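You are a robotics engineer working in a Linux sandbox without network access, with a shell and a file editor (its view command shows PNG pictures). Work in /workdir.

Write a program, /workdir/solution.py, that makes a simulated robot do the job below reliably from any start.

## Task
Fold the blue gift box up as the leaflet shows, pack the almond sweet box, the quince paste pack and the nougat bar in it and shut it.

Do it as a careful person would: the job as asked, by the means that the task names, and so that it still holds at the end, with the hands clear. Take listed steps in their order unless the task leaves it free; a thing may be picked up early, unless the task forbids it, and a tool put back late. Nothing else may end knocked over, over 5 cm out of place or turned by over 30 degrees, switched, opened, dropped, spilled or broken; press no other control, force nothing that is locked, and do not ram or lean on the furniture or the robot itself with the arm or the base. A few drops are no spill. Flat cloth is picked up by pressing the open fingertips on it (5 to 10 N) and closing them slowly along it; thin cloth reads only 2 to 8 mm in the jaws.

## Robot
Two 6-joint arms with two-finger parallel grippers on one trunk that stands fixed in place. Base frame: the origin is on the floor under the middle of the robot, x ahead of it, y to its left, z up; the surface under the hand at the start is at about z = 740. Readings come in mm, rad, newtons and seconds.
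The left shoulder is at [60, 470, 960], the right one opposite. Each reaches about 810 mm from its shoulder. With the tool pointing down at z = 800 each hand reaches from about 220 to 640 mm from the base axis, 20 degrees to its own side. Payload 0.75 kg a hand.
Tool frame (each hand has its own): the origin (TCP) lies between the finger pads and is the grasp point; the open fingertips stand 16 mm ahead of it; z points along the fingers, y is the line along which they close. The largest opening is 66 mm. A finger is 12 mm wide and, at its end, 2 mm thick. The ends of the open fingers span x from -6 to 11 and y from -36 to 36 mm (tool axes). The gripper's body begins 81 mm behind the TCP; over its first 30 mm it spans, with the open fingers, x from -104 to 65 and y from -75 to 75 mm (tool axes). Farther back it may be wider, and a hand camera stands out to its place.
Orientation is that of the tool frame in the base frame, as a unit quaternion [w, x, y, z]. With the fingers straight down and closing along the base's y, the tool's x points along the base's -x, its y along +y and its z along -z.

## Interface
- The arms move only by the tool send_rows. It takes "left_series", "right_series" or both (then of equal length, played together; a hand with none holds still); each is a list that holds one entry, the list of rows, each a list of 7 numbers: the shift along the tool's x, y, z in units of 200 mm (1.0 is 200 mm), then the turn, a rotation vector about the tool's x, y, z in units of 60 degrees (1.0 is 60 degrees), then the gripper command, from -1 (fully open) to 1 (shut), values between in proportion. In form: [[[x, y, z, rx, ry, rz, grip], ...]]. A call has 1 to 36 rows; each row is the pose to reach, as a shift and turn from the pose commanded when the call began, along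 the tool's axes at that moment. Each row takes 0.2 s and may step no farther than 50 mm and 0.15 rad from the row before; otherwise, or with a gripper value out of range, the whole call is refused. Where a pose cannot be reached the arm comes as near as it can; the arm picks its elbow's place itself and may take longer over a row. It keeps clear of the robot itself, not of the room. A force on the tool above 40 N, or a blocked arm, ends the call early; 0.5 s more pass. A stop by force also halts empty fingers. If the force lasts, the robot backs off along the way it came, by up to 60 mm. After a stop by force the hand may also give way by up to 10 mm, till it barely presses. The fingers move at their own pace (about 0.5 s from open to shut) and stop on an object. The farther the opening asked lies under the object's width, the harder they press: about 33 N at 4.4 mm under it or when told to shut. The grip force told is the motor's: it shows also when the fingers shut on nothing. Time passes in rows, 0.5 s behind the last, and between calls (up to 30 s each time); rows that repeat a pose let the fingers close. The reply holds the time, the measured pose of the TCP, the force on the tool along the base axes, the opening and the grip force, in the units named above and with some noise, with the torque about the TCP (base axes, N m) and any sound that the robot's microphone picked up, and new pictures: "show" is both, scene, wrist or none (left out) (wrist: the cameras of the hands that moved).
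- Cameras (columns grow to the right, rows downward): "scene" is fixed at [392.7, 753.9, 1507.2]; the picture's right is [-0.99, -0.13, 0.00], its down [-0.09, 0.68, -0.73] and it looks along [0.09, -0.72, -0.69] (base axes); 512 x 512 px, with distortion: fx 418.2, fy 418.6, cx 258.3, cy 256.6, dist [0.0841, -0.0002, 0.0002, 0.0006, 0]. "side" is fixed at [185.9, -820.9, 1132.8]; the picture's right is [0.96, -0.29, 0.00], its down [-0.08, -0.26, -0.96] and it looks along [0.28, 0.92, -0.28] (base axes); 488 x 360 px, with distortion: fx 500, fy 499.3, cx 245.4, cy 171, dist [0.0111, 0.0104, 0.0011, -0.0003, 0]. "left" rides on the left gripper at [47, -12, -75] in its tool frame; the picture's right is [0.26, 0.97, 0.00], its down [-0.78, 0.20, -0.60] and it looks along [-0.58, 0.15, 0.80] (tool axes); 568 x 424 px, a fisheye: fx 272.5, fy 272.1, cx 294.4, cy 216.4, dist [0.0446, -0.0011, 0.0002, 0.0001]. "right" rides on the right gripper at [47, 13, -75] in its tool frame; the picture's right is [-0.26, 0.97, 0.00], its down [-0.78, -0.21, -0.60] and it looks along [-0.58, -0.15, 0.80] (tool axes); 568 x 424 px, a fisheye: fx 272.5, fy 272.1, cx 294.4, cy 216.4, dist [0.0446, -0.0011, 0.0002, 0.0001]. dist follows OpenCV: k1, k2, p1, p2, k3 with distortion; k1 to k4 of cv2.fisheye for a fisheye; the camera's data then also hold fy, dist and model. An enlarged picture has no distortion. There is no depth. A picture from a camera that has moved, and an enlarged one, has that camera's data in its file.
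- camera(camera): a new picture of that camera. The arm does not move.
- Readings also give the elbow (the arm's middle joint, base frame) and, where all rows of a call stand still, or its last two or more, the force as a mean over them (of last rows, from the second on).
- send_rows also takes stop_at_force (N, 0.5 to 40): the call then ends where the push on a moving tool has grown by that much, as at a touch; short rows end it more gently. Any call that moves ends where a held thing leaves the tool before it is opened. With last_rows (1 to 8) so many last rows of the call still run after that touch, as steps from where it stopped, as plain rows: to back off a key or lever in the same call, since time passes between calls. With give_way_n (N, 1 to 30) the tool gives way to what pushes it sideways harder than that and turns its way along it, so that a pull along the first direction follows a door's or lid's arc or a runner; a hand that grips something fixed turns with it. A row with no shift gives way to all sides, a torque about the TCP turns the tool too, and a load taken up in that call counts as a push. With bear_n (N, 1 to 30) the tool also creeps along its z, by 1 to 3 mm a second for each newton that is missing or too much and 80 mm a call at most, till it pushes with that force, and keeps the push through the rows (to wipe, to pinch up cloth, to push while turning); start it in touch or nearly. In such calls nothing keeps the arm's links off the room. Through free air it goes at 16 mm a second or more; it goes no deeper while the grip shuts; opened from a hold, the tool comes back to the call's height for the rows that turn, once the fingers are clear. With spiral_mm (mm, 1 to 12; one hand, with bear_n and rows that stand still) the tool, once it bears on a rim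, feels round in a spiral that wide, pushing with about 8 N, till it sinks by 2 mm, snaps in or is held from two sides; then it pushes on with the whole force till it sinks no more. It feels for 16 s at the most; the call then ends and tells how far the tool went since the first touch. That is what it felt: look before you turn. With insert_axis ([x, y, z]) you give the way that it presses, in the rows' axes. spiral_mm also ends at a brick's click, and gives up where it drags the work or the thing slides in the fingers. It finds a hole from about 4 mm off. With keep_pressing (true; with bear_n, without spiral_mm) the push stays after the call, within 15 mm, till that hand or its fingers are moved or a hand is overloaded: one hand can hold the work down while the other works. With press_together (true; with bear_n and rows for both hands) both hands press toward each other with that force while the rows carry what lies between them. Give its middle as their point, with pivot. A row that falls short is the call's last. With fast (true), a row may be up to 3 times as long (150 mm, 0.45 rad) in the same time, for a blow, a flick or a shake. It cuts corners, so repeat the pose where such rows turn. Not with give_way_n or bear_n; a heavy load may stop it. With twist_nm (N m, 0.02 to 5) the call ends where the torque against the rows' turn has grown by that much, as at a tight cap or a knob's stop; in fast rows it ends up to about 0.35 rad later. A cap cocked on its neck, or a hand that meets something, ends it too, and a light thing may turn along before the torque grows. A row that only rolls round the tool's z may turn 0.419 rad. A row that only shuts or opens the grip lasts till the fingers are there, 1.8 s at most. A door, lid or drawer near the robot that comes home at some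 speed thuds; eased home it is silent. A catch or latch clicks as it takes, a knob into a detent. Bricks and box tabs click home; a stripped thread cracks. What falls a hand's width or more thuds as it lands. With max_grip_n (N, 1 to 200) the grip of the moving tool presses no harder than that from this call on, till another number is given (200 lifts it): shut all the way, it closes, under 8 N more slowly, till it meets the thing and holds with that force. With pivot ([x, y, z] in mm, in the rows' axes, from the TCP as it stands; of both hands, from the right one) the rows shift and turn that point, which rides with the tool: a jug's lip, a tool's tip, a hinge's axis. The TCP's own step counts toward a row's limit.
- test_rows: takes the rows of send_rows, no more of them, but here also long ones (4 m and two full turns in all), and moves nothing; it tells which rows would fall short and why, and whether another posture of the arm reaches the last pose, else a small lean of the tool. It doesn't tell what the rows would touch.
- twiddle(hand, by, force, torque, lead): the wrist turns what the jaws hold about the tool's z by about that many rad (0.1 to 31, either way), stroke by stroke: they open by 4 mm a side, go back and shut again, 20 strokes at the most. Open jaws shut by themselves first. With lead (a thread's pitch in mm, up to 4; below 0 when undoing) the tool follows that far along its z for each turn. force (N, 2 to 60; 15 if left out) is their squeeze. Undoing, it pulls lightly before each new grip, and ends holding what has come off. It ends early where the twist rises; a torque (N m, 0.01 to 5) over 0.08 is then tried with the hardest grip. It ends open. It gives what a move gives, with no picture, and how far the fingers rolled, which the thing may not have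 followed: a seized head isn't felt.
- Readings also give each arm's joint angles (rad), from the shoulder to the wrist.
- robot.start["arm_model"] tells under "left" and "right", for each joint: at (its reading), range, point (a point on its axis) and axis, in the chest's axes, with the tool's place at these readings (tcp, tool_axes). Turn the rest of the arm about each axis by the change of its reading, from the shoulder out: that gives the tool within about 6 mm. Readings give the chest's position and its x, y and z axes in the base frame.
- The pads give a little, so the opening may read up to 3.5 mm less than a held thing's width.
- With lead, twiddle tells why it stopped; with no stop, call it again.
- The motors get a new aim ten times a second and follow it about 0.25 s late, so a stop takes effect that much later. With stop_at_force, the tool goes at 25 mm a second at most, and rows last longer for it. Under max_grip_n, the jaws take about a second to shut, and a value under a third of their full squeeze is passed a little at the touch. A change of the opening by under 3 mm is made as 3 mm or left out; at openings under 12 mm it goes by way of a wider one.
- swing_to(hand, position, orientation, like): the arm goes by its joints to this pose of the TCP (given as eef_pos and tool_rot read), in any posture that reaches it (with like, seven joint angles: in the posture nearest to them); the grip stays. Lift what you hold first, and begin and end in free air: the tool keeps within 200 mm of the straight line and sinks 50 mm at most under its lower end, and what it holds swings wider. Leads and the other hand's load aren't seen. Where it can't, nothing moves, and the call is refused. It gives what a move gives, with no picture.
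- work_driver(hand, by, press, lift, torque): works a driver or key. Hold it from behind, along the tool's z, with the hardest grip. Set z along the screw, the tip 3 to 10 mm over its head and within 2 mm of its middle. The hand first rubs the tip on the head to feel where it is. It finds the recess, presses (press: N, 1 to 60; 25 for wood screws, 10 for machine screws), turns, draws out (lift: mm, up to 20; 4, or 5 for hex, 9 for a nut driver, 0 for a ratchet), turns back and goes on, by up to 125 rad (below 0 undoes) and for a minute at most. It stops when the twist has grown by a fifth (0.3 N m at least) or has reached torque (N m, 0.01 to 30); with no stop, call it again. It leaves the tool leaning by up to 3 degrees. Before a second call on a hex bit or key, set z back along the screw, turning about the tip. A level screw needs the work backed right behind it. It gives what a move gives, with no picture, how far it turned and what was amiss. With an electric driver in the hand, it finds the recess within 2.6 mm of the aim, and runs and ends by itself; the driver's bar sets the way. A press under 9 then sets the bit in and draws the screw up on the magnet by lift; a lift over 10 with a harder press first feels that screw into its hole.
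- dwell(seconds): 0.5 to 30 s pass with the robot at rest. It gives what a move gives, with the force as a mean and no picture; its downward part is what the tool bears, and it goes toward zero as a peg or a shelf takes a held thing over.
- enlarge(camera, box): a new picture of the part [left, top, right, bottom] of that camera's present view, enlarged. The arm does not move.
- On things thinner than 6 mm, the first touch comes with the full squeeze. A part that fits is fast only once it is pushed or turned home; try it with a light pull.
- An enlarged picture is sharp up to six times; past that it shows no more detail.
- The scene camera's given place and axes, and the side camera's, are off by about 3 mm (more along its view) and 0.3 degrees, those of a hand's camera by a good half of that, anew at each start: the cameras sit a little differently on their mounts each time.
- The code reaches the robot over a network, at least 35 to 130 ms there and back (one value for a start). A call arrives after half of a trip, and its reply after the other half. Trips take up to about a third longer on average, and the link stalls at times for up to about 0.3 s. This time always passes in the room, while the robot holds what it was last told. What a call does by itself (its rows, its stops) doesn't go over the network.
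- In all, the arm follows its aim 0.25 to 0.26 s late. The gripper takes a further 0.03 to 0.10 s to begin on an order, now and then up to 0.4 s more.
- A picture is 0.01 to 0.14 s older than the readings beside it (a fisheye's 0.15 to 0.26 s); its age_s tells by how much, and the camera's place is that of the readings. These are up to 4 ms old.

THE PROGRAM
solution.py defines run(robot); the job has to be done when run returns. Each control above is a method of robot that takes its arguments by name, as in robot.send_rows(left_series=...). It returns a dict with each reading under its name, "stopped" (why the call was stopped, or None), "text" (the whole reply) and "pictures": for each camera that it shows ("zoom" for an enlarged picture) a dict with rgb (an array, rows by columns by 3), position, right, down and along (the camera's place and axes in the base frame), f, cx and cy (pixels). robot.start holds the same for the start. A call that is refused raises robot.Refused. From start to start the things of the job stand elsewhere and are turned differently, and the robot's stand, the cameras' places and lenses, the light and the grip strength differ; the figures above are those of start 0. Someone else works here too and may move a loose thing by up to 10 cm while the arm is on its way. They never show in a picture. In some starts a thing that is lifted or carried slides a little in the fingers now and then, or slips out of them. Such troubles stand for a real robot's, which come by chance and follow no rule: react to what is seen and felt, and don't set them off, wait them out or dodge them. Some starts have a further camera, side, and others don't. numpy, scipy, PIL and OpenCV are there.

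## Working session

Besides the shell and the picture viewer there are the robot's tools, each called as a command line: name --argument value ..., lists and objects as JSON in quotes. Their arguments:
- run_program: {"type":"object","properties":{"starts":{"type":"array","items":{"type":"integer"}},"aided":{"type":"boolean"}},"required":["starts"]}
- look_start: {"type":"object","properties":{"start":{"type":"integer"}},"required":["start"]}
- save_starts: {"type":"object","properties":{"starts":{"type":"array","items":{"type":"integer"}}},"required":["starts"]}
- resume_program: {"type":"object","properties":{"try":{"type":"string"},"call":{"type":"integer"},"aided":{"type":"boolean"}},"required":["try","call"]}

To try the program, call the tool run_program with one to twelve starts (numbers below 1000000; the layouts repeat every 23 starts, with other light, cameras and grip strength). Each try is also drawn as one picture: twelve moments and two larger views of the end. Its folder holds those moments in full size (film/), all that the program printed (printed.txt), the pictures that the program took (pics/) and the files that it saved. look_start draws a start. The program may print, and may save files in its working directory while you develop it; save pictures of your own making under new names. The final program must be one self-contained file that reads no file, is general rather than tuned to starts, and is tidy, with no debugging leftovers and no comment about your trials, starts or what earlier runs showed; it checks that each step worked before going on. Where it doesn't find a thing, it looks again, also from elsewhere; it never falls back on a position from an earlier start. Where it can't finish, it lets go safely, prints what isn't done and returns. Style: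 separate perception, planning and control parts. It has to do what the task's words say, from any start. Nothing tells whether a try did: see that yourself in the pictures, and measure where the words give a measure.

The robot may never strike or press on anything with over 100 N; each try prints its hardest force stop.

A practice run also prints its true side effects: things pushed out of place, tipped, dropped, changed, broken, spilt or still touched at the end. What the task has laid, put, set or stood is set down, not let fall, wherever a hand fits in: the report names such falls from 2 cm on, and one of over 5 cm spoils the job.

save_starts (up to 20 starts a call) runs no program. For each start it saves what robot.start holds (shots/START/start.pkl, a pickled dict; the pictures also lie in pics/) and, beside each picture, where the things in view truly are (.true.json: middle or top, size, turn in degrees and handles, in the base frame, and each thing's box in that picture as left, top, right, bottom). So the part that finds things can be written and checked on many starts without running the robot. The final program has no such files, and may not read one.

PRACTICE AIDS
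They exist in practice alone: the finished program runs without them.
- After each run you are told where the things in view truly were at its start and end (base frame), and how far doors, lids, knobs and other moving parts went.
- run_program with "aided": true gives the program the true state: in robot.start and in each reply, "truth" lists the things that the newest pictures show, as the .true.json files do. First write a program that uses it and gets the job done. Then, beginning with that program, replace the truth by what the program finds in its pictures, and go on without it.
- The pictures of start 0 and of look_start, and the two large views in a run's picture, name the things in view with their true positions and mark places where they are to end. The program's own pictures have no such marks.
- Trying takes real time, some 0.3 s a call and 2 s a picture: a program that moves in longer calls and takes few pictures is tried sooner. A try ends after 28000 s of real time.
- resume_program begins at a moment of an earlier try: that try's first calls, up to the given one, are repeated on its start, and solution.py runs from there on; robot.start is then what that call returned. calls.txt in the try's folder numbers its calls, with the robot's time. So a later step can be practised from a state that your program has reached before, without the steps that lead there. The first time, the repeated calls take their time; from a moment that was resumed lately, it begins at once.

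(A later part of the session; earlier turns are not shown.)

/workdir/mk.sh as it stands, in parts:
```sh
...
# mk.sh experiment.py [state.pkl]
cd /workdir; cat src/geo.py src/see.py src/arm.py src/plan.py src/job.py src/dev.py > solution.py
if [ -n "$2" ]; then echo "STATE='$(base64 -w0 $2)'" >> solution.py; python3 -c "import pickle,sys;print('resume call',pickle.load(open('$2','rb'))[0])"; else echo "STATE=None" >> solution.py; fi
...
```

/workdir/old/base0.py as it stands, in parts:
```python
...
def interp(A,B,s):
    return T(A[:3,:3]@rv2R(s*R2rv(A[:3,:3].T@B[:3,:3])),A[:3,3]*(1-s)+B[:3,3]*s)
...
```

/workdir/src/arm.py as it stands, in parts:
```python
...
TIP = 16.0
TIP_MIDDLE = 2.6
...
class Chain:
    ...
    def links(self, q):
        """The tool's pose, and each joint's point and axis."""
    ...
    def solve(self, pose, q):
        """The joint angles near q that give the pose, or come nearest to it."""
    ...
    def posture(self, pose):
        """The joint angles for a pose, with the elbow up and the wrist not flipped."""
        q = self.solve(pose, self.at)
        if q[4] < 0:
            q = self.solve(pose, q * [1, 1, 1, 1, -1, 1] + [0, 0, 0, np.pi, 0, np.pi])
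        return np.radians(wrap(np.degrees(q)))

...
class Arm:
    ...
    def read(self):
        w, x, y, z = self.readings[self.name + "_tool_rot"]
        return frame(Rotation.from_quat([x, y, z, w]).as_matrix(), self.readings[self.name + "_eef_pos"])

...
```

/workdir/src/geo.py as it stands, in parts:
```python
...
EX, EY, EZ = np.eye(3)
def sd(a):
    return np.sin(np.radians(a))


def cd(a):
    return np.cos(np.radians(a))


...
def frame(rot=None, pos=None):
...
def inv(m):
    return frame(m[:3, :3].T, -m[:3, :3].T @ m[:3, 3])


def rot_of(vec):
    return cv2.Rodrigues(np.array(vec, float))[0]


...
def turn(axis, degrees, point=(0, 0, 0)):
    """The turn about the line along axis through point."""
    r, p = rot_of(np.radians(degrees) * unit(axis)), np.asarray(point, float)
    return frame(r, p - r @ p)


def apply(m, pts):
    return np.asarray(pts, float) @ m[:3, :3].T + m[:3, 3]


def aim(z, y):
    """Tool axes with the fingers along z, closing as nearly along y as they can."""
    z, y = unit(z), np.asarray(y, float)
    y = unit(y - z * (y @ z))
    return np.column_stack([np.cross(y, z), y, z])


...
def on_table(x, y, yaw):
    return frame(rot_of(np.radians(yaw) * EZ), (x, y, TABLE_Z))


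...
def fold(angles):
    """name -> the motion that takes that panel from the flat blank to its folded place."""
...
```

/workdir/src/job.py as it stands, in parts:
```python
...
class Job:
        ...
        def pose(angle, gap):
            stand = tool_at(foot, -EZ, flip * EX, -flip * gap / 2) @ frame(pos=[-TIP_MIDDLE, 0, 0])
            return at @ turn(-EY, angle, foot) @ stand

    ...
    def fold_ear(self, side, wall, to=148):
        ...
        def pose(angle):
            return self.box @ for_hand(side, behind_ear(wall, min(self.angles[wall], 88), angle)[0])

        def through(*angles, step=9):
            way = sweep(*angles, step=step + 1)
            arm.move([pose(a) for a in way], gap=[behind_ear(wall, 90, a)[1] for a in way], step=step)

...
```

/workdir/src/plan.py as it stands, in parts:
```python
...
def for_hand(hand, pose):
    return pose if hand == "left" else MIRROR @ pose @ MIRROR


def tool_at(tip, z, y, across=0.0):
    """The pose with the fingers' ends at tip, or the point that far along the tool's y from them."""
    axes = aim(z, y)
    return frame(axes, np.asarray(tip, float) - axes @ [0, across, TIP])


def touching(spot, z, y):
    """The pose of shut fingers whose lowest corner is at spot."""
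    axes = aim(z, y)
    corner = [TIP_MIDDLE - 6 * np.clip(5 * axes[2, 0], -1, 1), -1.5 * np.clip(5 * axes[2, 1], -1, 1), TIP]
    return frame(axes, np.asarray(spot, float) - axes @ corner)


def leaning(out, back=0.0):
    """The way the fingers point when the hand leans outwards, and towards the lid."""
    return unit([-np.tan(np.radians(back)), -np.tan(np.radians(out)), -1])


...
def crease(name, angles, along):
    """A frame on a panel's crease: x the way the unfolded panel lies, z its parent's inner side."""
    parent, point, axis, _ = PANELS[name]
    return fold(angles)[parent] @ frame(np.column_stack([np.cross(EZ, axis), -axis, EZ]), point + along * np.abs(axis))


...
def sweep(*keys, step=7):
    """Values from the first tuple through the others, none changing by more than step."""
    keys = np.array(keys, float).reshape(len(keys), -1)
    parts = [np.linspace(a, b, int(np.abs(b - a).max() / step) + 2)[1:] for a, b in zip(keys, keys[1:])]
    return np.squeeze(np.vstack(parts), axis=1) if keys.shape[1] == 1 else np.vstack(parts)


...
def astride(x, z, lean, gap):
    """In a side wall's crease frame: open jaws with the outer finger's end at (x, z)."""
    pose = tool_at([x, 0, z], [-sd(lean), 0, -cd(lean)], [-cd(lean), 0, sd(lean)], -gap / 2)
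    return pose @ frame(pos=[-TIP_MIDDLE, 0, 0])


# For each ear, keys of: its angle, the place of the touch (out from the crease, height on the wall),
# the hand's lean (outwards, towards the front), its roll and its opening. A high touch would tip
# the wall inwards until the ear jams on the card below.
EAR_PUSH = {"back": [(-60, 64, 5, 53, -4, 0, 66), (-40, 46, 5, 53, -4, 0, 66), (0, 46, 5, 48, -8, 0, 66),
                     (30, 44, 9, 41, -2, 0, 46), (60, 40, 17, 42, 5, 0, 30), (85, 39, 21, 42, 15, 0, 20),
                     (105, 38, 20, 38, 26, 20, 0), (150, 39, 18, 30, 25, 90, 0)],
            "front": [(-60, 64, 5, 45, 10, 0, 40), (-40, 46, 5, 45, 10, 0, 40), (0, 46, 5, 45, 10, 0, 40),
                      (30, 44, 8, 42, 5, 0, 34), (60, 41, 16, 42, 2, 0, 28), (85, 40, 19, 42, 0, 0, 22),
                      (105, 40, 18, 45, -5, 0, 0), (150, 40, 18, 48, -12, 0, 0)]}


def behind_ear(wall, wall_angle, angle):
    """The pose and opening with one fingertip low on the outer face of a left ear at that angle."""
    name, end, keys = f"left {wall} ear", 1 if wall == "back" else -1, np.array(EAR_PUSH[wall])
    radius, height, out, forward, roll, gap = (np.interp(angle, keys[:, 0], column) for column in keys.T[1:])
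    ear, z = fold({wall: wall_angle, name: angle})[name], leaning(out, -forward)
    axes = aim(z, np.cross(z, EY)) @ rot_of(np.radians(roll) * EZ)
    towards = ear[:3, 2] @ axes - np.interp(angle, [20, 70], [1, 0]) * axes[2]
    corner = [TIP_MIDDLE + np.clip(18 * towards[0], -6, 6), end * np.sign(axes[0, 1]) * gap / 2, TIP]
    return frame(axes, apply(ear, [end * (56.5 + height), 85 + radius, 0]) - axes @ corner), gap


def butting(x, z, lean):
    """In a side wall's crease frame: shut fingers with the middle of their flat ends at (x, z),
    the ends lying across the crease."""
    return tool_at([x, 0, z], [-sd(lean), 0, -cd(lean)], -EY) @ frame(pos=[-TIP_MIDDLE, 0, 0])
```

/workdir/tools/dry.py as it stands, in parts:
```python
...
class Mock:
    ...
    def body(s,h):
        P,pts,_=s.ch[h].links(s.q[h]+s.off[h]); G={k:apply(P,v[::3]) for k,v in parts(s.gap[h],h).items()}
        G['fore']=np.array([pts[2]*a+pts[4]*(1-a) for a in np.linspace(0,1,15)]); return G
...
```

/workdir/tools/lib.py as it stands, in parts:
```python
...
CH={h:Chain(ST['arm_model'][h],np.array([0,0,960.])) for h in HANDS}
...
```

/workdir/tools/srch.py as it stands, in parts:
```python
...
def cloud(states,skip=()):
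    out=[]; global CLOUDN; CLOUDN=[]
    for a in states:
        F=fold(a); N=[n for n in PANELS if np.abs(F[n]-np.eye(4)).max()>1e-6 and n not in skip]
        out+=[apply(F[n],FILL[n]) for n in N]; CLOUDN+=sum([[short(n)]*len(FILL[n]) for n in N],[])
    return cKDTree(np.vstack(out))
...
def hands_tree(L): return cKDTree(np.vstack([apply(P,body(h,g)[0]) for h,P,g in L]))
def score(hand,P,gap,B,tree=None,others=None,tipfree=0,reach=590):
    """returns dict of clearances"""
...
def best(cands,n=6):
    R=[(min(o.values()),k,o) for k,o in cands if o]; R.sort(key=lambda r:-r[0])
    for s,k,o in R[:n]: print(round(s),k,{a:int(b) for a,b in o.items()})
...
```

```bash
cd /workdir && ls runs/050_start0 runs/050_start0/pics runs/050_start0/film; ls view | head -50; tail -30 runs/050_start0/printed.txt
```

```text
runs/050_start0:
calls.txt
film
film.png
printed.txt
solution.py
state_creased.pkl
state_seated.pkl

runs/050_start0/film:
00_435s.png
01_435s.png
02_462s.png
03_462s.png
04_462s.png
05_462s.png
06_487s.png
07_487s.png
08_487s.png
09_487s.png
10_487s.png
11_487s.png
a.png
b.png
calib0.pkl
fit_015_start0_left_0.png
fit_015_start0_left_9.png
fit_015_start0_right_0.png
fit_015_start0_right_9.png
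fit_015_start18_left_0.png
fit_015_start18_left_9.png
fit_015_start18_right_0.png
fit_015_start18_right_9.png
rect_raw.png
x axis [ 0.2  0.5 -0.8]
#181 up l [ -5.5 -96.5  72.6] F [-4 -3  0] g0 dB [0 0 0]  back=82 front=87 LBE=-41 LFE=-39 RBE=89 RFE=91 RI=28 RO=85
#182 (1.2, 70.8, 55) l [ -3.3 -88.9  72.1] F [-5 -7 -2] g0 dB [0 0 0]  RBE=92 RFE=96 RO=91 RR=6
#183 (-0.5, 70.8, 50) l [ -3.2 -85.6  71.7] F [-8 -9  0] g0 dB [0 0 0]  front=85 RBE=107 RFE=123 RI=30 RO=92 RR=11
#184 (-2.3, 70.2, 40) l [ -2.9 -83.3  71.6] F [ -5 -11   7] g0 dB [0 0 0]  RBE=121 RFE=144 RI=32 RR=17
#185 (-4.5, 68.2, 22) l [ -3.3 -81.4  70.5] F [-6 -6 14] g0 dB [0 0 0]  RFE=141 RR=35
#186 (-5, 65, 0) l [ -3.3 -80.3  66.8] F [ 6 -1 22] g0 dB [0 0 0]  RBE=103 RFE=118 RI=20 RR=79
{'RR': 81.1, 'RI': 17.0, 'RO': 91.8}
#188 off l [  -4.2 -155.8   92.6] F [4 2 1] g0 dB [0 0 0]  RBE=89 RFE=91 RI=23 RO=52 RR=46
== saved creased at call 188 t=465.2
#191 (16, 43, 65, 66) l [ -7.3 -91.6  72.2] F [-5 -3 -4] g66 dB [0 0 0]  RI=26 RO=70
#192 (2.5, 52, 0, 48) l [ -7.4 -66.8  54.2] F [ 6 -1  2] g47 dB [0 0 0]  RI=41 RO=90 RR=68
#193 (2.5, 22, 0, 28) l [ -7.9 -77.9  25.2] F [-1  1  4] g26 dB [0 0 0]  RI=76 RR=82
#194 (2.5, 18, 0, 16) l [ -7.5 -81.9  23.6] F [ 5  0 17] g17 dB [0 0 0]  back=84 RI=92 RR=77
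#195 pinch l [ -7.7 -86.2  21.8] F [ 3  0 17] g9 dB [0 0 0]  RI=102 RR=79
{'RI': 101.5, 'RO': 89.7, 'RR': 78.8}
#196 open l [ -5.4 -83.8  15.1] F [-1  0  2] g26 dB [0 0 0]  
{'RI': 100.6, 'RO': 89.6, 'RR': 78.6}
== saved seated at call 196 t=486.9ls: cannot access 'runs/050_start0/pics': No such file or directory
```

View /workdir/start0/pics/000_scene.png

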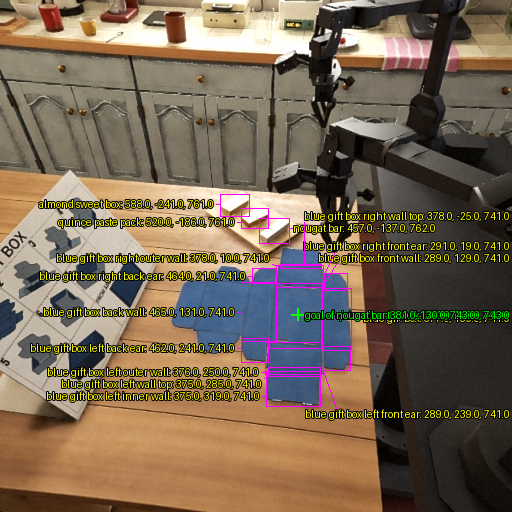

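View /workdir/runs/050_start0/film.png

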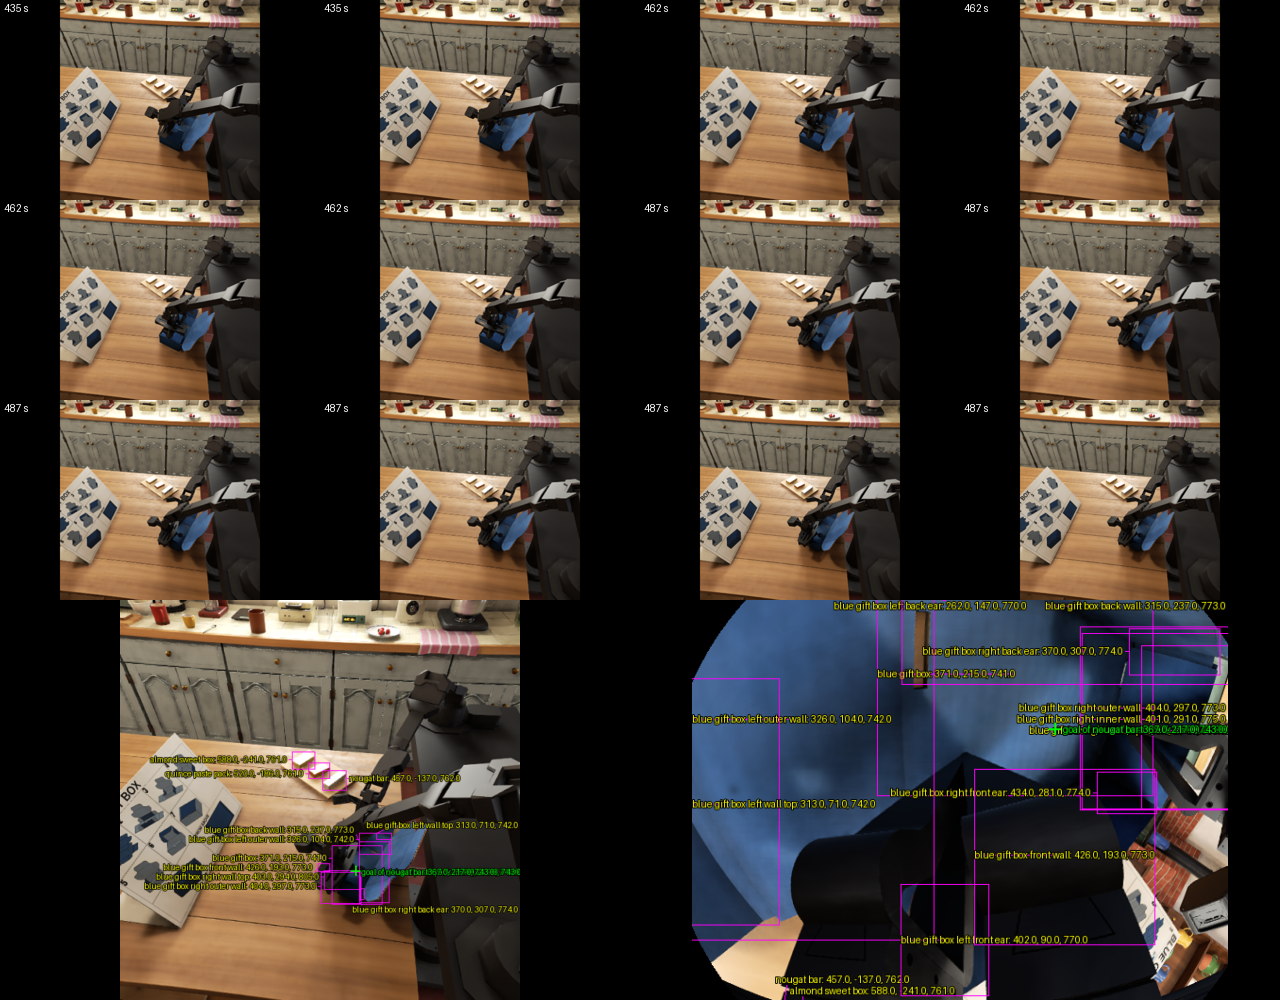

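```bash
cd /workdir
cat > /tmp/s1.py <<'E'
exec(open('/workdir/tools/srch.py').read())
at=crease('left outer',{},-5)
def flap(outer,rim,inner,depth,lean,gap):
    f=fold({"left outer": outer, "left rim": rim, "left inner": inner})["left inner"]
    x,_,z=apply(inv(at)@f,[0,220-depth,0]); return at@astride(x,z,lean,gap)
SEQ={'be':[behind_ear('back',88,a)[0] for a in sweep(-59,148,step=15)],
 'fe':[behind_ear('front',88,a)[0] for a in sweep(-59,148,step=15)],
 'lift':[at@astride(142,15,45,66),at@astride(113,4,45,66)]+[flap(*k) for k in sweep((0,0,15,20,45,66),(30,8,28,20,45,66),(60,15,35,22,40,66),(90,22,42,24,30,50),step=15)],
 'crease':[at@butting(*k) for k in sweep((100,42,60),(48,46,60),(10,68,56),(-4.5,65,0),step=15)],
 'roll':[at@astride(*k) for k in sweep((100,25,65,66),(16,43,65,66),(4,50,40,58),(2.5,52,0,48),(2.5,18,0,16),step=15)],
 'press':[touching([-5,83.5,70],-EZ,-EY)]}
def run(seq,B,h='left'):
    c=CH[h]; q=c.posture(B@seq[0]); Q=[]; ok=True; R=[]
    for P in seq:
        q=c.solve(B@P,q); Q.append(q); ok&=np.linalg.norm(c.pose(q)[:3,3]-(B@P)[:3,3])<1; p=c.links(q)[1]; R.append(np.linalg.norm(p[4]-p[1]))
    Q=np.degrees(Q); return ok,Q,max(R)
if __name__=='__main__':
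  print(np.degrees(CH['left'].range))
  for pos in ((370,150),(420,180)):
   for yaw in (-45,-20,0,15,30,45,60):
    B=on_table(*pos,yaw); s=f'{pos} {yaw:4d} '
    for k,v in SEQ.items():
        ok,Q,r=run(v,B); s+=f'| {k}{"" if ok else "X"} {Q[:,5].min():.0f}..{Q[:,5].max():.0f} j5 {Q[:,4].min():.0f}..{Q[:,4].max():.0f} '
    print(s)
  B=on_table(368,218,158); s=''
  for k,v in SEQ.items():
        ok,Q,r=run([for_hand('right',p) for p in v],B); s+=f'| {k}{"" if ok else "X"} {Q[:,5].min():.0f}..{Q[:,5].max():.0f} j5 {Q[:,4].min():.0f}..{Q[:,4].max():.0f} '
  print(s)
E
python3 /tmp/s1.py
```

```text
[[-175.  175.]
 [-104.   70.]
 [   2.  178.]
 [-175.  175.]
 [-105.  126.]
 [-175.  175.]]
(370, 150)  -45 | be -249..-121 j5 42..100 | fe -158..-128 j5 69..82 | lift 134..149 j5 70..96 | crease -136..-100 j5 56..105 | roll 133..172 j5 49..107 | press 170..170 j5 56..56 
(370, 150)  -20 | be -257..-127 j5 25..72 | fe -167..-128 j5 50..62 | lift 129..164 j5 53..69 | crease -146..-74 j5 49..78 | roll 123..198 j5 44..82 | press -164..-164 j5 52..52 
(370, 150)    0 | be -284..-136 j5 16..57 | fe 174..225 j5 40..49 | lift 119..178 j5 38..53 | crease -160..-52 j5 37..64 | roll 108..220 j5 35..68 | press -142..-142 j5 49..49 
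(370, 150)   15 | be -317..-148 j5 16..50 | fe 164..215 j5 35..47 | lift 104..194 j5 27..45 | crease -176..-34 j5 25..60 | roll 92..237 j5 24..65 | press -124..-124 j5 48..48 
(370, 150)   30 | be -340..-164 j5 20..51 | fe 165..205 j5 34..49 | lift 87..221 j5 15..47 | crease 166..344 j5 13..70 | roll 76..255 j5 13..76 | press -106..-106 j5 47..47 
(370, 150)   45 | be -352..-171 j5 28..60 | fe 161..197 j5 35..45 | lift -81..92 j5 3..57 | crease -184..-164 j5 -47..90 | roll 84..103 j5 -46..94 | press -88..-88 j5 47..47 
(370, 150)   60 | be -357..-167 j5 36..65 | fe 144..190 j5 33..41 | lift -33..89 j5 19..45 | crease -340..-169 j5 16..66 | roll -70..100 j5 16..71 | press -69..-69 j5 48..48 
(420, 180)  -45 | beX -246..-114 j5 49..115 | fe -155..-126 j5 77..90 | liftX 139..147 j5 76..109 | creaseX -126..1775 j5 33..174 | rollX 159..2758 j5 128..170 | press 164..164 j5 59..59 
(420, 180)  -20 | be -248..-123 j5 30..80 | fe -161..-125 j5 55..68 | lift 133..161 j5 59..76 | crease -140..-81 j5 54..85 | roll 129..191 j5 47..88 | press -171..-171 j5 55..55 
(420, 180)    0 | be -265..-129 j5 17..62 | fe -175..-129 j5 43..53 | lift 126..175 j5 44..58 | crease -152..-59 j5 43..68 | roll 116..212 j5 41..72 | press -150..-150 j5 52..52 
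(420, 180)   15 | be -300..-139 j5 13..52 | fe 170..224 j5 36..44 | lift 114..188 j5 33..47 | crease -166..-42 j5 31..60 | roll 102..229 j5 30..65 | press -132..-132 j5 50..50 
(420, 180)   30 | be -336..-154 j5 16..48 | fe 166..212 j5 33..46 | lift 96..209 j5 22..43 | crease 176..335 j5 19..62 | roll 85..246 j5 19..67 | press -115..-115 j5 49..49 
(420, 180)   45 | be -353..-168 j5 23..53 | fe 164..202 j5 32..45 | lift 87..250 j5 6..51 | crease 139..193 j5 -48..80 | roll 62..108 j5 -48..85 | press -96..-96 j5 49..49 
(420, 180)   60 | be -359..-169 j5 32..61 | fe 150..193 j5 32..40 | lift -54..92 j5 12..47 | crease -349..-169 j5 11..74 | roll -79..100 j5 12..79 | press -78..-78 j5 49..49 
| be -161..-18 j5 59..76 | fe -156..-122 j5 57..78 | lift -52..-25 j5 58..76 | crease -147..-84 j5 49..85 | roll -57..8 j5 42..89 | press 5..5 j5 50..50 
```

```bash
cd /workdir && cat > /tmp/s2.py <<'E'
exec(open('/tmp/s1.py').read().split("if __name__")[0])
PLAT=(170,890)
base={'front':88,'back':88,'lid':-28,'right outer':90,'right rim':90,'right inner':90,'right front ear':90,'right back ear':90,'left front ear':-40}
def ear_pose(wall,angle,radius,height,out,forward,roll,gap):
    name,end=f"left {wall} ear", 1 if wall=='back' else -1
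    ear, z = fold({wall: 88, name: angle})[name], leaning(out, -forward)
    axes = aim(z, np.cross(z, EY)) @ rot_of(np.radians(roll) * EZ)
    towards = ear[:3, 2] @ axes - np.interp(angle, [20, 70], [1, 0]) * axes[2]
    corner = [TIP_MIDDLE + np.clip(18 * towards[0], -6, 6), end * np.sign(axes[0, 1]) * gap / 2, TIP]
    return frame(axes, apply(ear, [end * (56.5 + height), 85 + radius, 0]) - axes @ corner)
B=on_table(370,170,-42)
for a,r,h in((85,39,21),(105,38,20),(125,38,19),(150,39,18)):
    t=cloud([{**base,'left back ear':a}]); t2=cloud([{**base,'left back ear':a}],skip=('left back ear',))
    def sc(k):
        P=ear_pose('back',a,r,h,*k); o=score('left',P,k[3],B,t,tipfree=24)
        if o:
            o={n:(v+6 if n[:5]=='box:f' else v) for n,v in o.items()}
            o['rest']=t2.query(apply(P,body('left',k[3])[0]))[0].min()-1.5
        return o
    print(a); best(((k,sc(k)) for k in itertools.product((20,30,38,45),(15,22,28,35),(-70,-50,-30,-10,10,25),(0,16))),4)
    print(' old',{n:int(v) for n,v in (sc(tuple(np.interp(a,np.array(EAR_PUSH['back'])[:,0],c) for c in np.array(EAR_PUSH['back']).T[3:])) or {}).items()})
E
python3 /tmp/s2.py
```

```text
85
20 (45, 15, -70, 0) {'table': 36, 'plat': 216, 'box:f+': 20, 'jl': 48, 'j5': 115, 'rest': 21}
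20 (45, 22, -70, 0) {'table': 39, 'plat': 206, 'box:f+': 19, 'jl': 52, 'j5': 106, 'rest': 28}
19 (45, 28, -70, 0) {'table': 41, 'plat': 198, 'box:f+': 18, 'jl': 55, 'j5': 99, 'rest': 33}
19 (45, 15, -50, 0) {'table': 46, 'plat': 213, 'box:f+': 18, 'jl': 48, 'j5': 115, 'rest': 29}
 old {'table': 45, 'plat': 193, 'box:f+': 14, 'jl': 40, 'j5': 108, 'rest': 20}
105
20 (45, 28, -70, 0) {'table': 39, 'plat': 189, 'box:f+': 20, 'jl': 56, 'j5': 96, 'rest': 22}
19 (45, 28, 25, 0) {'table': 23, 'plat': 150, 'box:f+': 19, 'jl': 26, 'j5': 97, 'rest': 25}
19 (45, 22, -70, 0) {'table': 36, 'plat': 197, 'box:f+': 19, 'jl': 53, 'j5': 103, 'rest': 19}
19 (45, 22, -50, 0) {'table': 45, 'plat': 198, 'box:f+': 18, 'jl': 53, 'j5': 104, 'rest': 25}
 old {'table': 36, 'plat': 144, 'box:f+': 16, 'jl': 7, 'j5': 83, 'rest': 14}
125
19 (45, 28, 25, 0) {'table': 23, 'plat': 143, 'box:f+': 19, 'jl': 26, 'j5': 94, 'rest': 18}
18 (45, 22, -50, 0) {'table': 44, 'plat': 193, 'box:f+': 17, 'jl': 53, 'j5': 101, 'rest': 21}
18 (45, 28, -70, 0) {'table': 38, 'plat': 185, 'box:f+': 19, 'jl': 55, 'j5': 94, 'rest': 17}
18 (45, 22, -50, 16) {'table': 46, 'plat': 186, 'box:f-': 17, 'jl': 55, 'j5': 100, 'rest': 20}
 old {'table': 39, 'plat': 125, 'box:f+': 12, 'jl': 67, 'j5': 72, 'rest': 25}
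150
15 (45, 28, -70, 0) {'table': 36, 'plat': 185, 'box:f+': 15, 'jl': 54, 'j5': 92, 'rest': 18}
14 (45, 22, -50, 0) {'table': 42, 'plat': 193, 'box:f+': 14, 'jl': 51, 'j5': 100, 'rest': 17}
14 (45, 22, -50, 16) {'table': 44, 'plat': 186, 'box:f+': 14, 'jl': 53, 'j5': 99, 'rest': 17}
14 (38, 22, -50, 16) {'table': 54, 'plat': 177, 'box:f+': 13, 'jl': 61, 'j5': 83, 'rest': 13}
 old {'table': 44, 'plat': 144, 'box:f+': 11, 'jl': 69, 'j5': 61, 'rest': 9}
```

```bash
cd /workdir && python3 - <<'E'
s=open('src/plan.py').read()
a=s.index('# For each ear, keys'); b=s.index('def butting')
new='''# For each ear, keys of: its angle, the place of the touch (out from the crease, height on the wall),
# the hand's lean (outwards, towards the front), its roll and its opening. A high touch would tip
# the wall inwards until the ear jams on the card below. The back ears differ in the way the hand
# rolls to clear the lid, for the sake of the wrist's range.
BACK_EAR = [(-60, 64, 5, 53, -4, 0, 66), (-40, 46, 5, 53, -4, 0, 66), (0, 46, 5, 48, -8, 0, 66), (30, 44, 9, 41, -2, 0, 46)]
FRONT_EAR = [(-60, 64, 5, 45, 10, 0, 40), (-40, 46, 5, 45, 10, 0, 40), (0, 46, 5, 45, 10, 0, 40),
             (30, 44, 8, 42, 5, 0, 34), (60, 41, 16, 42, 2, 0, 28), (85, 40, 19, 42, 0, 0, 22),
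             (105, 40, 18, 45, -5, 0, 0), (150, 40, 18, 48, -12, 0, 0)]
EAR_PUSH = {"right front": FRONT_EAR, "left front": FRONT_EAR,
            "right back": BACK_EAR + [(60, 40, 17, 42, 5, 0, 30), (85, 39, 21, 42, 15, 0, 20),
                                      (105, 38, 20, 38, 26, 20, 0), (150, 39, 18, 30, 25, 90, 0)],
            "left back": BACK_EAR + [(60, 40, 17, 42, 5, -5, 30), (85, 39, 21, 43, 15, -25, 16),
                                     (105, 38, 20, 44, 21, -45, 0), (150, 39, 18, 44, 24, -55, 0)]}


def behind_ear(side, wall, wall_angle, angle):
    """The pose and opening with one fingertip low on the outer face of an ear at that angle."""
    name, end, keys = f"left {wall} ear", 1 if wall == "back" else -1, np.array(EAR_PUSH[f"{side} {wall}"])
    radius, height, out, forward, roll, gap = (np.interp(angle, keys[:, 0], column) for column in keys.T[1:])
    ear, z = fold({wall: wall_angle, name: angle})[name], leaning(out, -forward)
    axes = aim(z, np.cross(z, EY)) @ rot_of(np.radians(roll) * EZ)
    towards = ear[:3, 2] @ axes - np.interp(angle, [20, 70], [1, 0]) * axes[2]
    corner = [TIP_MIDDLE + np.clip(18 * towards[0], -6, 6), end * np.sign(axes[0, 1]) * gap / 2, TIP]
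    return for_hand(side, frame(axes, apply(ear, [end * (56.5 + height), 85 + radius, 0]) - axes @ corner)), gap


'''
open('src/plan.py','w').write(s[:a]+new+s[b:])
s=open('src/job.py').read()
s=s.replace("return self.box @ for_hand(side, behind_ear(wall, min(self.angles[wall], 88), angle)[0])","return self.box @ behind_ear(side, wall, min(self.angles[wall], 88), angle)[0]")
s=s.replace("behind_ear(wall, 90,","behind_ear(side, wall, 90,")
open('src/job.py','w').write(s)
s=open('/tmp/s1.py').read()
s=s.replace("behind_ear('back'","behind_ear('left','back'").replace("behind_ear('front'","behind_ear('left','front'")
open('/tmp/s1.py','w').write(s)
E
cat > /tmp/s3.py <<'E'
exec(open('/tmp/s1.py').read().split("if __name__")[0])
PLAT=(170,890)
SEQ['press']=[touching([-5,83.5,70],-EZ,-EY)]
LP=[(k,P,66 if k in('lift','roll') else 30 if k[1]=='e' else 0) for k,v in SEQ.items() for P in v]
LT={k:hands_tree([('left',P,g) for n,P,g in LP if n==k]) for k in SEQ}
base={'front':88,'back':88,'lid':-28,'right outer':90,'right rim':90,'right inner':90,'right front ear':90,'right back ear':90}
t=cloud([base],skip=('front',))
for lean,v,z,flip in itertools.product((20,30,38),(-20,-35),(38,),(1,-1)):
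    P=tool_at([-56.5,v,z],[0,sd(lean),-cd(lean)],flip*EX)@frame(pos=[-TIP_MIDDLE,0,0]); X=apply(P,body('right',3)[0])
    s=f'{lean} {v} {"low " if P[2,0]>0 else "high"} box {t.query(X)[0].min():.0f} '+' '.join(f'{k}:{T.query(X)[0].min():.0f}' for k,T in LT.items())
    for b in((350,150,-42),(375,170,-42),(390,200,-42)):
        o=score('right',P,3,on_table(*b)); s+=' | '+(' '.join(f'{k}{v:.0f}' for k,v in o.items()) if o else 'X')
    print(s)
for x,y,yaw in itertools.product((350,375,395),(140,200),(-35,-42,-50)):
    B=on_table(x,y,yaw); s=f'{x} {y} {yaw:4d} '
    for k,v in SEQ.items():
        ok,Q,r=run(v,B); s+=f'| {k}{"" if ok else "X"} {Q[:,5].min():.0f}..{Q[:,5].max():.0f} j5 {Q[:,4].max():.0f} r{r:.0f} '
    print(s)
E
python3 /tmp/s3.py
```

```text
20 -20 low  box 24 be:66 fe:63 lift:20 crease:9 roll:4 press:14 | X | X | X
20 -20 high box 28 be:31 fe:11 lift:1 crease:3 roll:2 press:5 | X | X | X
20 -35 low  box 13 be:80 fe:77 lift:33 crease:16 roll:8 press:26 | X | X | X
20 -35 high box 16 be:41 fe:13 lift:0 crease:8 roll:4 press:6 | X | X | X
30 -20 low  box 13 be:84 fe:67 lift:37 crease:18 roll:12 press:29 | table72 plat-15 jl14 j577 | X | X
30 -20 high box 18 be:53 fe:23 lift:5 crease:8 roll:7 press:5 | table93 plat6 jl11 j580 | X | X
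30 -35 low  box 4 be:98 fe:82 lift:50 crease:18 roll:26 press:43 | table72 plat-15 jl22 j569 | X | X
30 -35 high box 7 be:66 fe:35 lift:6 crease:8 roll:13 press:10 | table93 plat-4 jl20 j572 | X | X
38 -20 low  box 4 be:91 fe:68 lift:49 crease:20 roll:26 press:44 | table48 plat-15 jl23 j550 | table48 plat-11 jl8 j563 | X
38 -20 high box 9 be:74 fe:44 lift:7 crease:8 roll:19 press:17 | table79 plat-1 jl22 j552 | X | X
38 -35 low  box 1 be:104 fe:83 lift:62 crease:25 roll:41 press:59 | table48 plat-15 jl29 j545 | table48 plat-15 jl17 j555 | X
38 -35 high box 1 be:88 fe:58 lift:17 crease:8 roll:28 press:26 | table79 plat-11 jl28 j547 | table79 plat14 jl15 j558 | X
350 140  -35 | be -136..-113 j5 84 r534 | fe -162..-128 j5 71 r444 | lift 131..156 j5 80 r491 | crease -142..-87 j5 90 r498 | roll 128..185 j5 92 r494 | press -177..-177 j5 53 r425 
350 140  -42 | be -136..-111 j5 92 r563 | fe -160..-128 j5 77 r471 | lift 132..152 j5 88 r528 | crease -139..-94 j5 97 r535 | roll 130..178 j5 100 r530 | press 176..176 j5 54 r435 
350 140  -50 | be -136..-109 j5 103 r593 | fe -159..-129 j5 83 r502 | lift 133..148 j5 98 r569 | crease -137..-102 j5 107 r574 | roll 133..170 j5 109 r570 | press 168..168 j5 55 r446 
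350 200  -35 | be -142..-118 j5 86 r522 | fe -166..-133 j5 72 r430 | lift 127..149 j5 84 r491 | crease -145..-94 j5 93 r498 | roll 124..178 j5 96 r493 | press 176..176 j5 49 r391 
350 200  -42 | be -141..-116 j5 92 r548 | fe -164..-134 j5 77 r457 | lift 127..145 j5 91 r525 | crease -144..-101 j5 100 r531 | roll 126..171 j5 103 r527 | press 169..169 j5 50 r401 
350 200  -50 | be -142..-115 j5 101 r576 | fe -163..-135 j5 83 r487 | lift 128..141 j5 100 r562 | crease -142..-108 j5 109 r568 | roll 127..163 j5 112 r563 | press 161..161 j5 51 r413 
375 140  -35 | be -134..-109 j5 88 r558 | fe -159..-125 j5 74 r467 | lift 134..156 j5 84 r516 | crease -138..-89 j5 93 r523 | roll 131..183 j5 96 r518 | press -179..-179 j5 55 r444 
375 140  -42 | be -133..-107 j5 97 r586 | fe -157..-126 j5 80 r495 | lift 135..152 j5 93 r553 | crease -136..-96 j5 101 r559 | roll 134..176 j5 104 r555 | press 174..174 j5 56 r455 
375 140  -50 | beX -133..-106 j5 112 r606 | fe -156..-127 j5 87 r526 | lift 137..148 j5 106 r593 | crease -133..-104 j5 115 r599 | roll 136..168 j5 115 r594 | press 166..166 j5 58 r466 
375 200  -35 | be -139..-114 j5 90 r546 | fe -163..-131 j5 75 r454 | lift 129..149 j5 87 r516 | crease -142..-96 j5 97 r522 | roll 127..176 j5 99 r518 | press 174..174 j5 51 r413 
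375 200  -42 | be -139..-113 j5 98 r572 | fe -162..-132 j5 81 r482 | lift 130..145 j5 95 r550 | crease -140..-103 j5 104 r556 | roll 129..169 j5 107 r552 | press 167..167 j5 53 r423 
375 200  -50 | be -139..-112 j5 109 r600 | fe -161..-133 j5 87 r511 | lift 131..141 j5 106 r587 | crease -139..-110 j5 116 r592 | roll 130..161 j5 118 r588 | press 159..159 j5 54 r434 
395 140  -35 | be -131..-106 j5 92 r577 | fe -156..-124 j5 77 r486 | lift 136..157 j5 87 r536 | crease -136..-90 j5 96 r542 | roll 134..181 j5 98 r538 | press 179..179 j5 57 r461 
395 140  -42 | be -131..-104 j5 107 r605 | fe -155..-124 j5 83 r514 | lift 138..153 j5 97 r573 | crease -133..-97 j5 105 r579 | roll 136..174 j5 107 r575 | press 172..172 j5 59 r471 
395 140  -50 | beX -131..-103 j5 115 r606 | fe -154..-125 j5 90 r545 | liftX 141..153 j5 124 r606 | creaseX -130..-105 j5 119 r605 | rollX 163..2763 j5 173 r606 | press 164..164 j5 60 r482 
395 200  -35 | be -137..-111 j5 94 r566 | fe -160..-129 j5 78 r474 | lift 132..150 j5 91 r536 | crease -140..-97 j5 100 r542 | roll 130..175 j5 102 r538 | press 173..173 j5 53 r430 
395 200  -42 | be -137..-110 j5 103 r592 | fe -160..-130 j5 84 r501 | lift 132..146 j5 99 r570 | crease -138..-104 j5 109 r576 | roll 132..168 j5 111 r571 | press 166..166 j5 55 r440 
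395 200  -50 | beX -126..2512 j5 157 r606 | fe -159..-131 j5 90 r531 | liftX 134..141 j5 117 r606 | creaseX -137..-111 j5 124 r606 | rollX 132..160 j5 127 r606 | press 158..158 j5 56 r451 
```

```bash
cd /workdir && cat > /tmp/s4.py <<'E'
exec(open('/tmp/s1.py').read().split("if __name__")[0])
PLAT=(170,890)
def fl(P,tilt,du):
    # turn half round, and tilt about the closing axis at the tips
    Q=P@turn(EZ,180,[TIP_MIDDLE,0,0]); s=1 if (Q@turn(EY,5,[TIP_MIDDLE,0,TIP]))[0,2]>Q[0,2] else -1
    return frame(pos=[du,0,0])@Q@turn(EY,s*tilt,[TIP_MIDDLE,0,TIP])
base={'front':88,'back':88,'right outer':90,'right rim':90,'right inner':90,'right front ear':90,'right back ear':90}
RK=sweep((100,25,65,66),(16,43,65,66),(4,50,40,58),(2.5,52,0,48),(2.5,18,0,16),step=15)
for lid in(-28,-15):
  t=cloud([{**base,'lid':lid}])
  for tilt,du in((15,5),(22,10),(22,0),(28,12)):
    d=[]
    for P,k in zip(SEQ['roll'],RK):
        X,n=body('left',int(k[3])); D,i=t.query(apply(fl(P,tilt,du),X)); m=D.argmin(); d.append((int(D[m]),n[m],CLOUDN[i[m]]))
    print(lid,tilt,du,'roll',sorted(d)[:2],'lift',min(int(t.query(apply(fl(P,tilt,du),body('left',66)[0]))[0].min()) for P in SEQ['lift']),'table',min(int(apply(fl(P,tilt,du),body('left',66)[0])[body('left',66)[0][:,2]<-60][:,2].min()) for P in SEQ['lift']+SEQ['roll']),min(int(apply(P,body('left',66)[0])[body('left',66)[0][:,2]<-60][:,2].min()) for P in SEQ['lift']+SEQ['roll']))
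SEQ['roll']=[fl(P,22,8) for P in SEQ['roll']]; SEQ['lift']=[fl(P,0,0) for P in SEQ['lift']]; SEQ['press']=[at@butting(-4.5,66,-6)]
t=cloud([{**base,'lid':-28}]); print('lift0',[int(t.query(apply(P,body('left',66)[0]))[0].min()) for P in SEQ['lift']])
LP=[(k,P,66 if k in('lift','roll') else 30 if k[1]=='e' else 0) for k,v in SEQ.items() for P in v]
LT={k:hands_tree([('left',P,g) for n,P,g in LP if n==k]) for k in SEQ}
t=cloud([base],skip=('front',))
for lean,v,z in((30,-25,42),(35,-25,42),(35,-30,45)):
    P=tool_at([-56.5,v,z],[0,sd(lean),-cd(lean)],EX); P=P if P[2,0]>0 else P@turn(EZ,180); P=P@frame(pos=[-TIP_MIDDLE,0,0]); X=apply(P,body('right',3)[0])
    s=f'{lean} {v} box {t.query(X)[0].min():.0f} '+' '.join(f'{k}:{T.query(X)[0].min():.0f}' for k,T in LT.items())
    for b in((385,140,-10),(385,170,-10),(385,170,0)):
        o=score('right',P,3,on_table(*b)); s+=' | '+(' '.join(f'{k}{v:.0f}' for k,v in o.items())+str(np.degrees(CH['right'].posture(on_table(*b)@P)).round()) if o else 'X')
    print(s)
for x,y,yaw in itertools.product((385,),(130,170),(-15,-8,0)):
    B=on_table(x,y,yaw); s=f'{x} {y} {yaw:4d} '
    for k,v in SEQ.items():
        ok,Q,r=run(v,B); s+=f'| {k}{"" if ok else "X"} {Q[:,5].min():.0f}..{Q[:,5].max():.0f} j5 {Q[:,4].min():.0f}..{Q[:,4].max():.0f}'
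    print(s)
E
python3 /tmp/s4.py
```

```text
-28 15 5 roll [(17, np.str_('hous'), 'LW'), (23, np.str_('hous'), 'lid')] lift 50 table 25 27
-28 22 10 roll [(17, np.str_('f-'), 'front'), (23, np.str_('f-'), 'front')] lift 49 table 22 27
-28 22 0 roll [(9, np.str_('f-'), 'front'), (15, np.str_('f-'), 'front')] lift 43 table 22 27
-28 28 12 roll [(12, np.str_('f-'), 'front'), (18, np.str_('f-'), 'front')] lift 46 table 20 27
-15 15 5 roll [(1, np.str_('hous'), 'tuck'), (1, np.str_('hous'), 'tuck')] lift 26 table 25 27
-15 22 10 roll [(9, np.str_('hous'), 'tuck'), (13, np.str_('hous'), 'tuck')] lift 41 table 22 27
-15 22 0 roll [(9, np.str_('f-'), 'front'), (15, np.str_('f-'), 'front')] lift 43 table 22 27
-15 28 12 roll [(12, np.str_('f-'), 'front'), (18, np.str_('f-'), 'front')] lift 46 table 20 27
lift0 [66, 49, 58, 65, 62, 62, 61, 61, 51, 31, 15]
30 -25 box 13 be:90 fe:73 lift:31 crease:14 roll:15 press:6 | table76 plat52 jl35 j553[ 63.  52.  63.  14.  37. 154.] | table76 plat52 jl22 j566[ 65.  59.  50.  11.  43. 158.] | table76 plat68 jl22 j572[ 62.  59.  50.  19.  46. 142.]
35 -25 box 8 be:94 fe:74 lift:40 crease:15 roll:25 press:5 | table61 plat51 jl39 j537[ 63.  50.  69.  21.  28. 147.] | table61 plat51 jl28 j547[ 64.  56.  58.  17.  33. 153.] | table61 plat68 jl27 j556[ 61.  56.  57.  27.  38. 134.]
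35 -30 box 7 be:98 fe:79 lift:45 crease:13 roll:30 press:5 | table64 plat50 jl42 j535[ 63.  49.  71.  22.  28. 146.] | table64 plat50 jl31 j545[ 64.  55.  60.  17.  33. 152.] | table64 plat68 jl30 j555[ 61.  55.  59.  27.  37. 133.]
385 130  -15 | be -135..-117 j5 38..69| fe -167..-125 j5 47..59| lift -48..-9 j5 51..65| crease -146..-68 j5 48..74| roll -76..54 j5 16..66| press -61..-61 j5 57..57
385 130   -8 | be -138..-123 j5 35..63| fe -173..-127 j5 43..54| lift -51..-5 j5 46..59| crease -151..-60 j5 44..68| roll -83..68 j5 13..64| press -54..-54 j5 57..57
385 130    0 | be -144..-131 j5 32..57| fe 179..229 j5 39..48| lift -57..2 j5 40..52| crease -157..-51 j5 38..63| roll -92..80 j5 7..64| press -46..-46 j5 57..57
385 170  -15 | be -139..-120 j5 41..71| fe -169..-129 j5 49..60| lift -51..-15 j5 52..68| crease -147..-72 j5 48..77| roll -77..51 j5 15..69| press -65..-65 j5 54..54
385 170   -8 | be -141..-125 j5 38..65| fe -175..-131 j5 45..56| lift -53..-10 j5 47..62| crease -151..-64 j5 44..71| roll -83..67 j5 12..66| press -58..-58 j5 54..54
385 170    0 | be -146..-133 j5 35..59| fe 177..226 j5 42..50| lift -58..-5 j5 41..55| crease -157..-56 j5 39..66| roll -91..80 j5 10..65| press -49..-49 j5 54..54
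```

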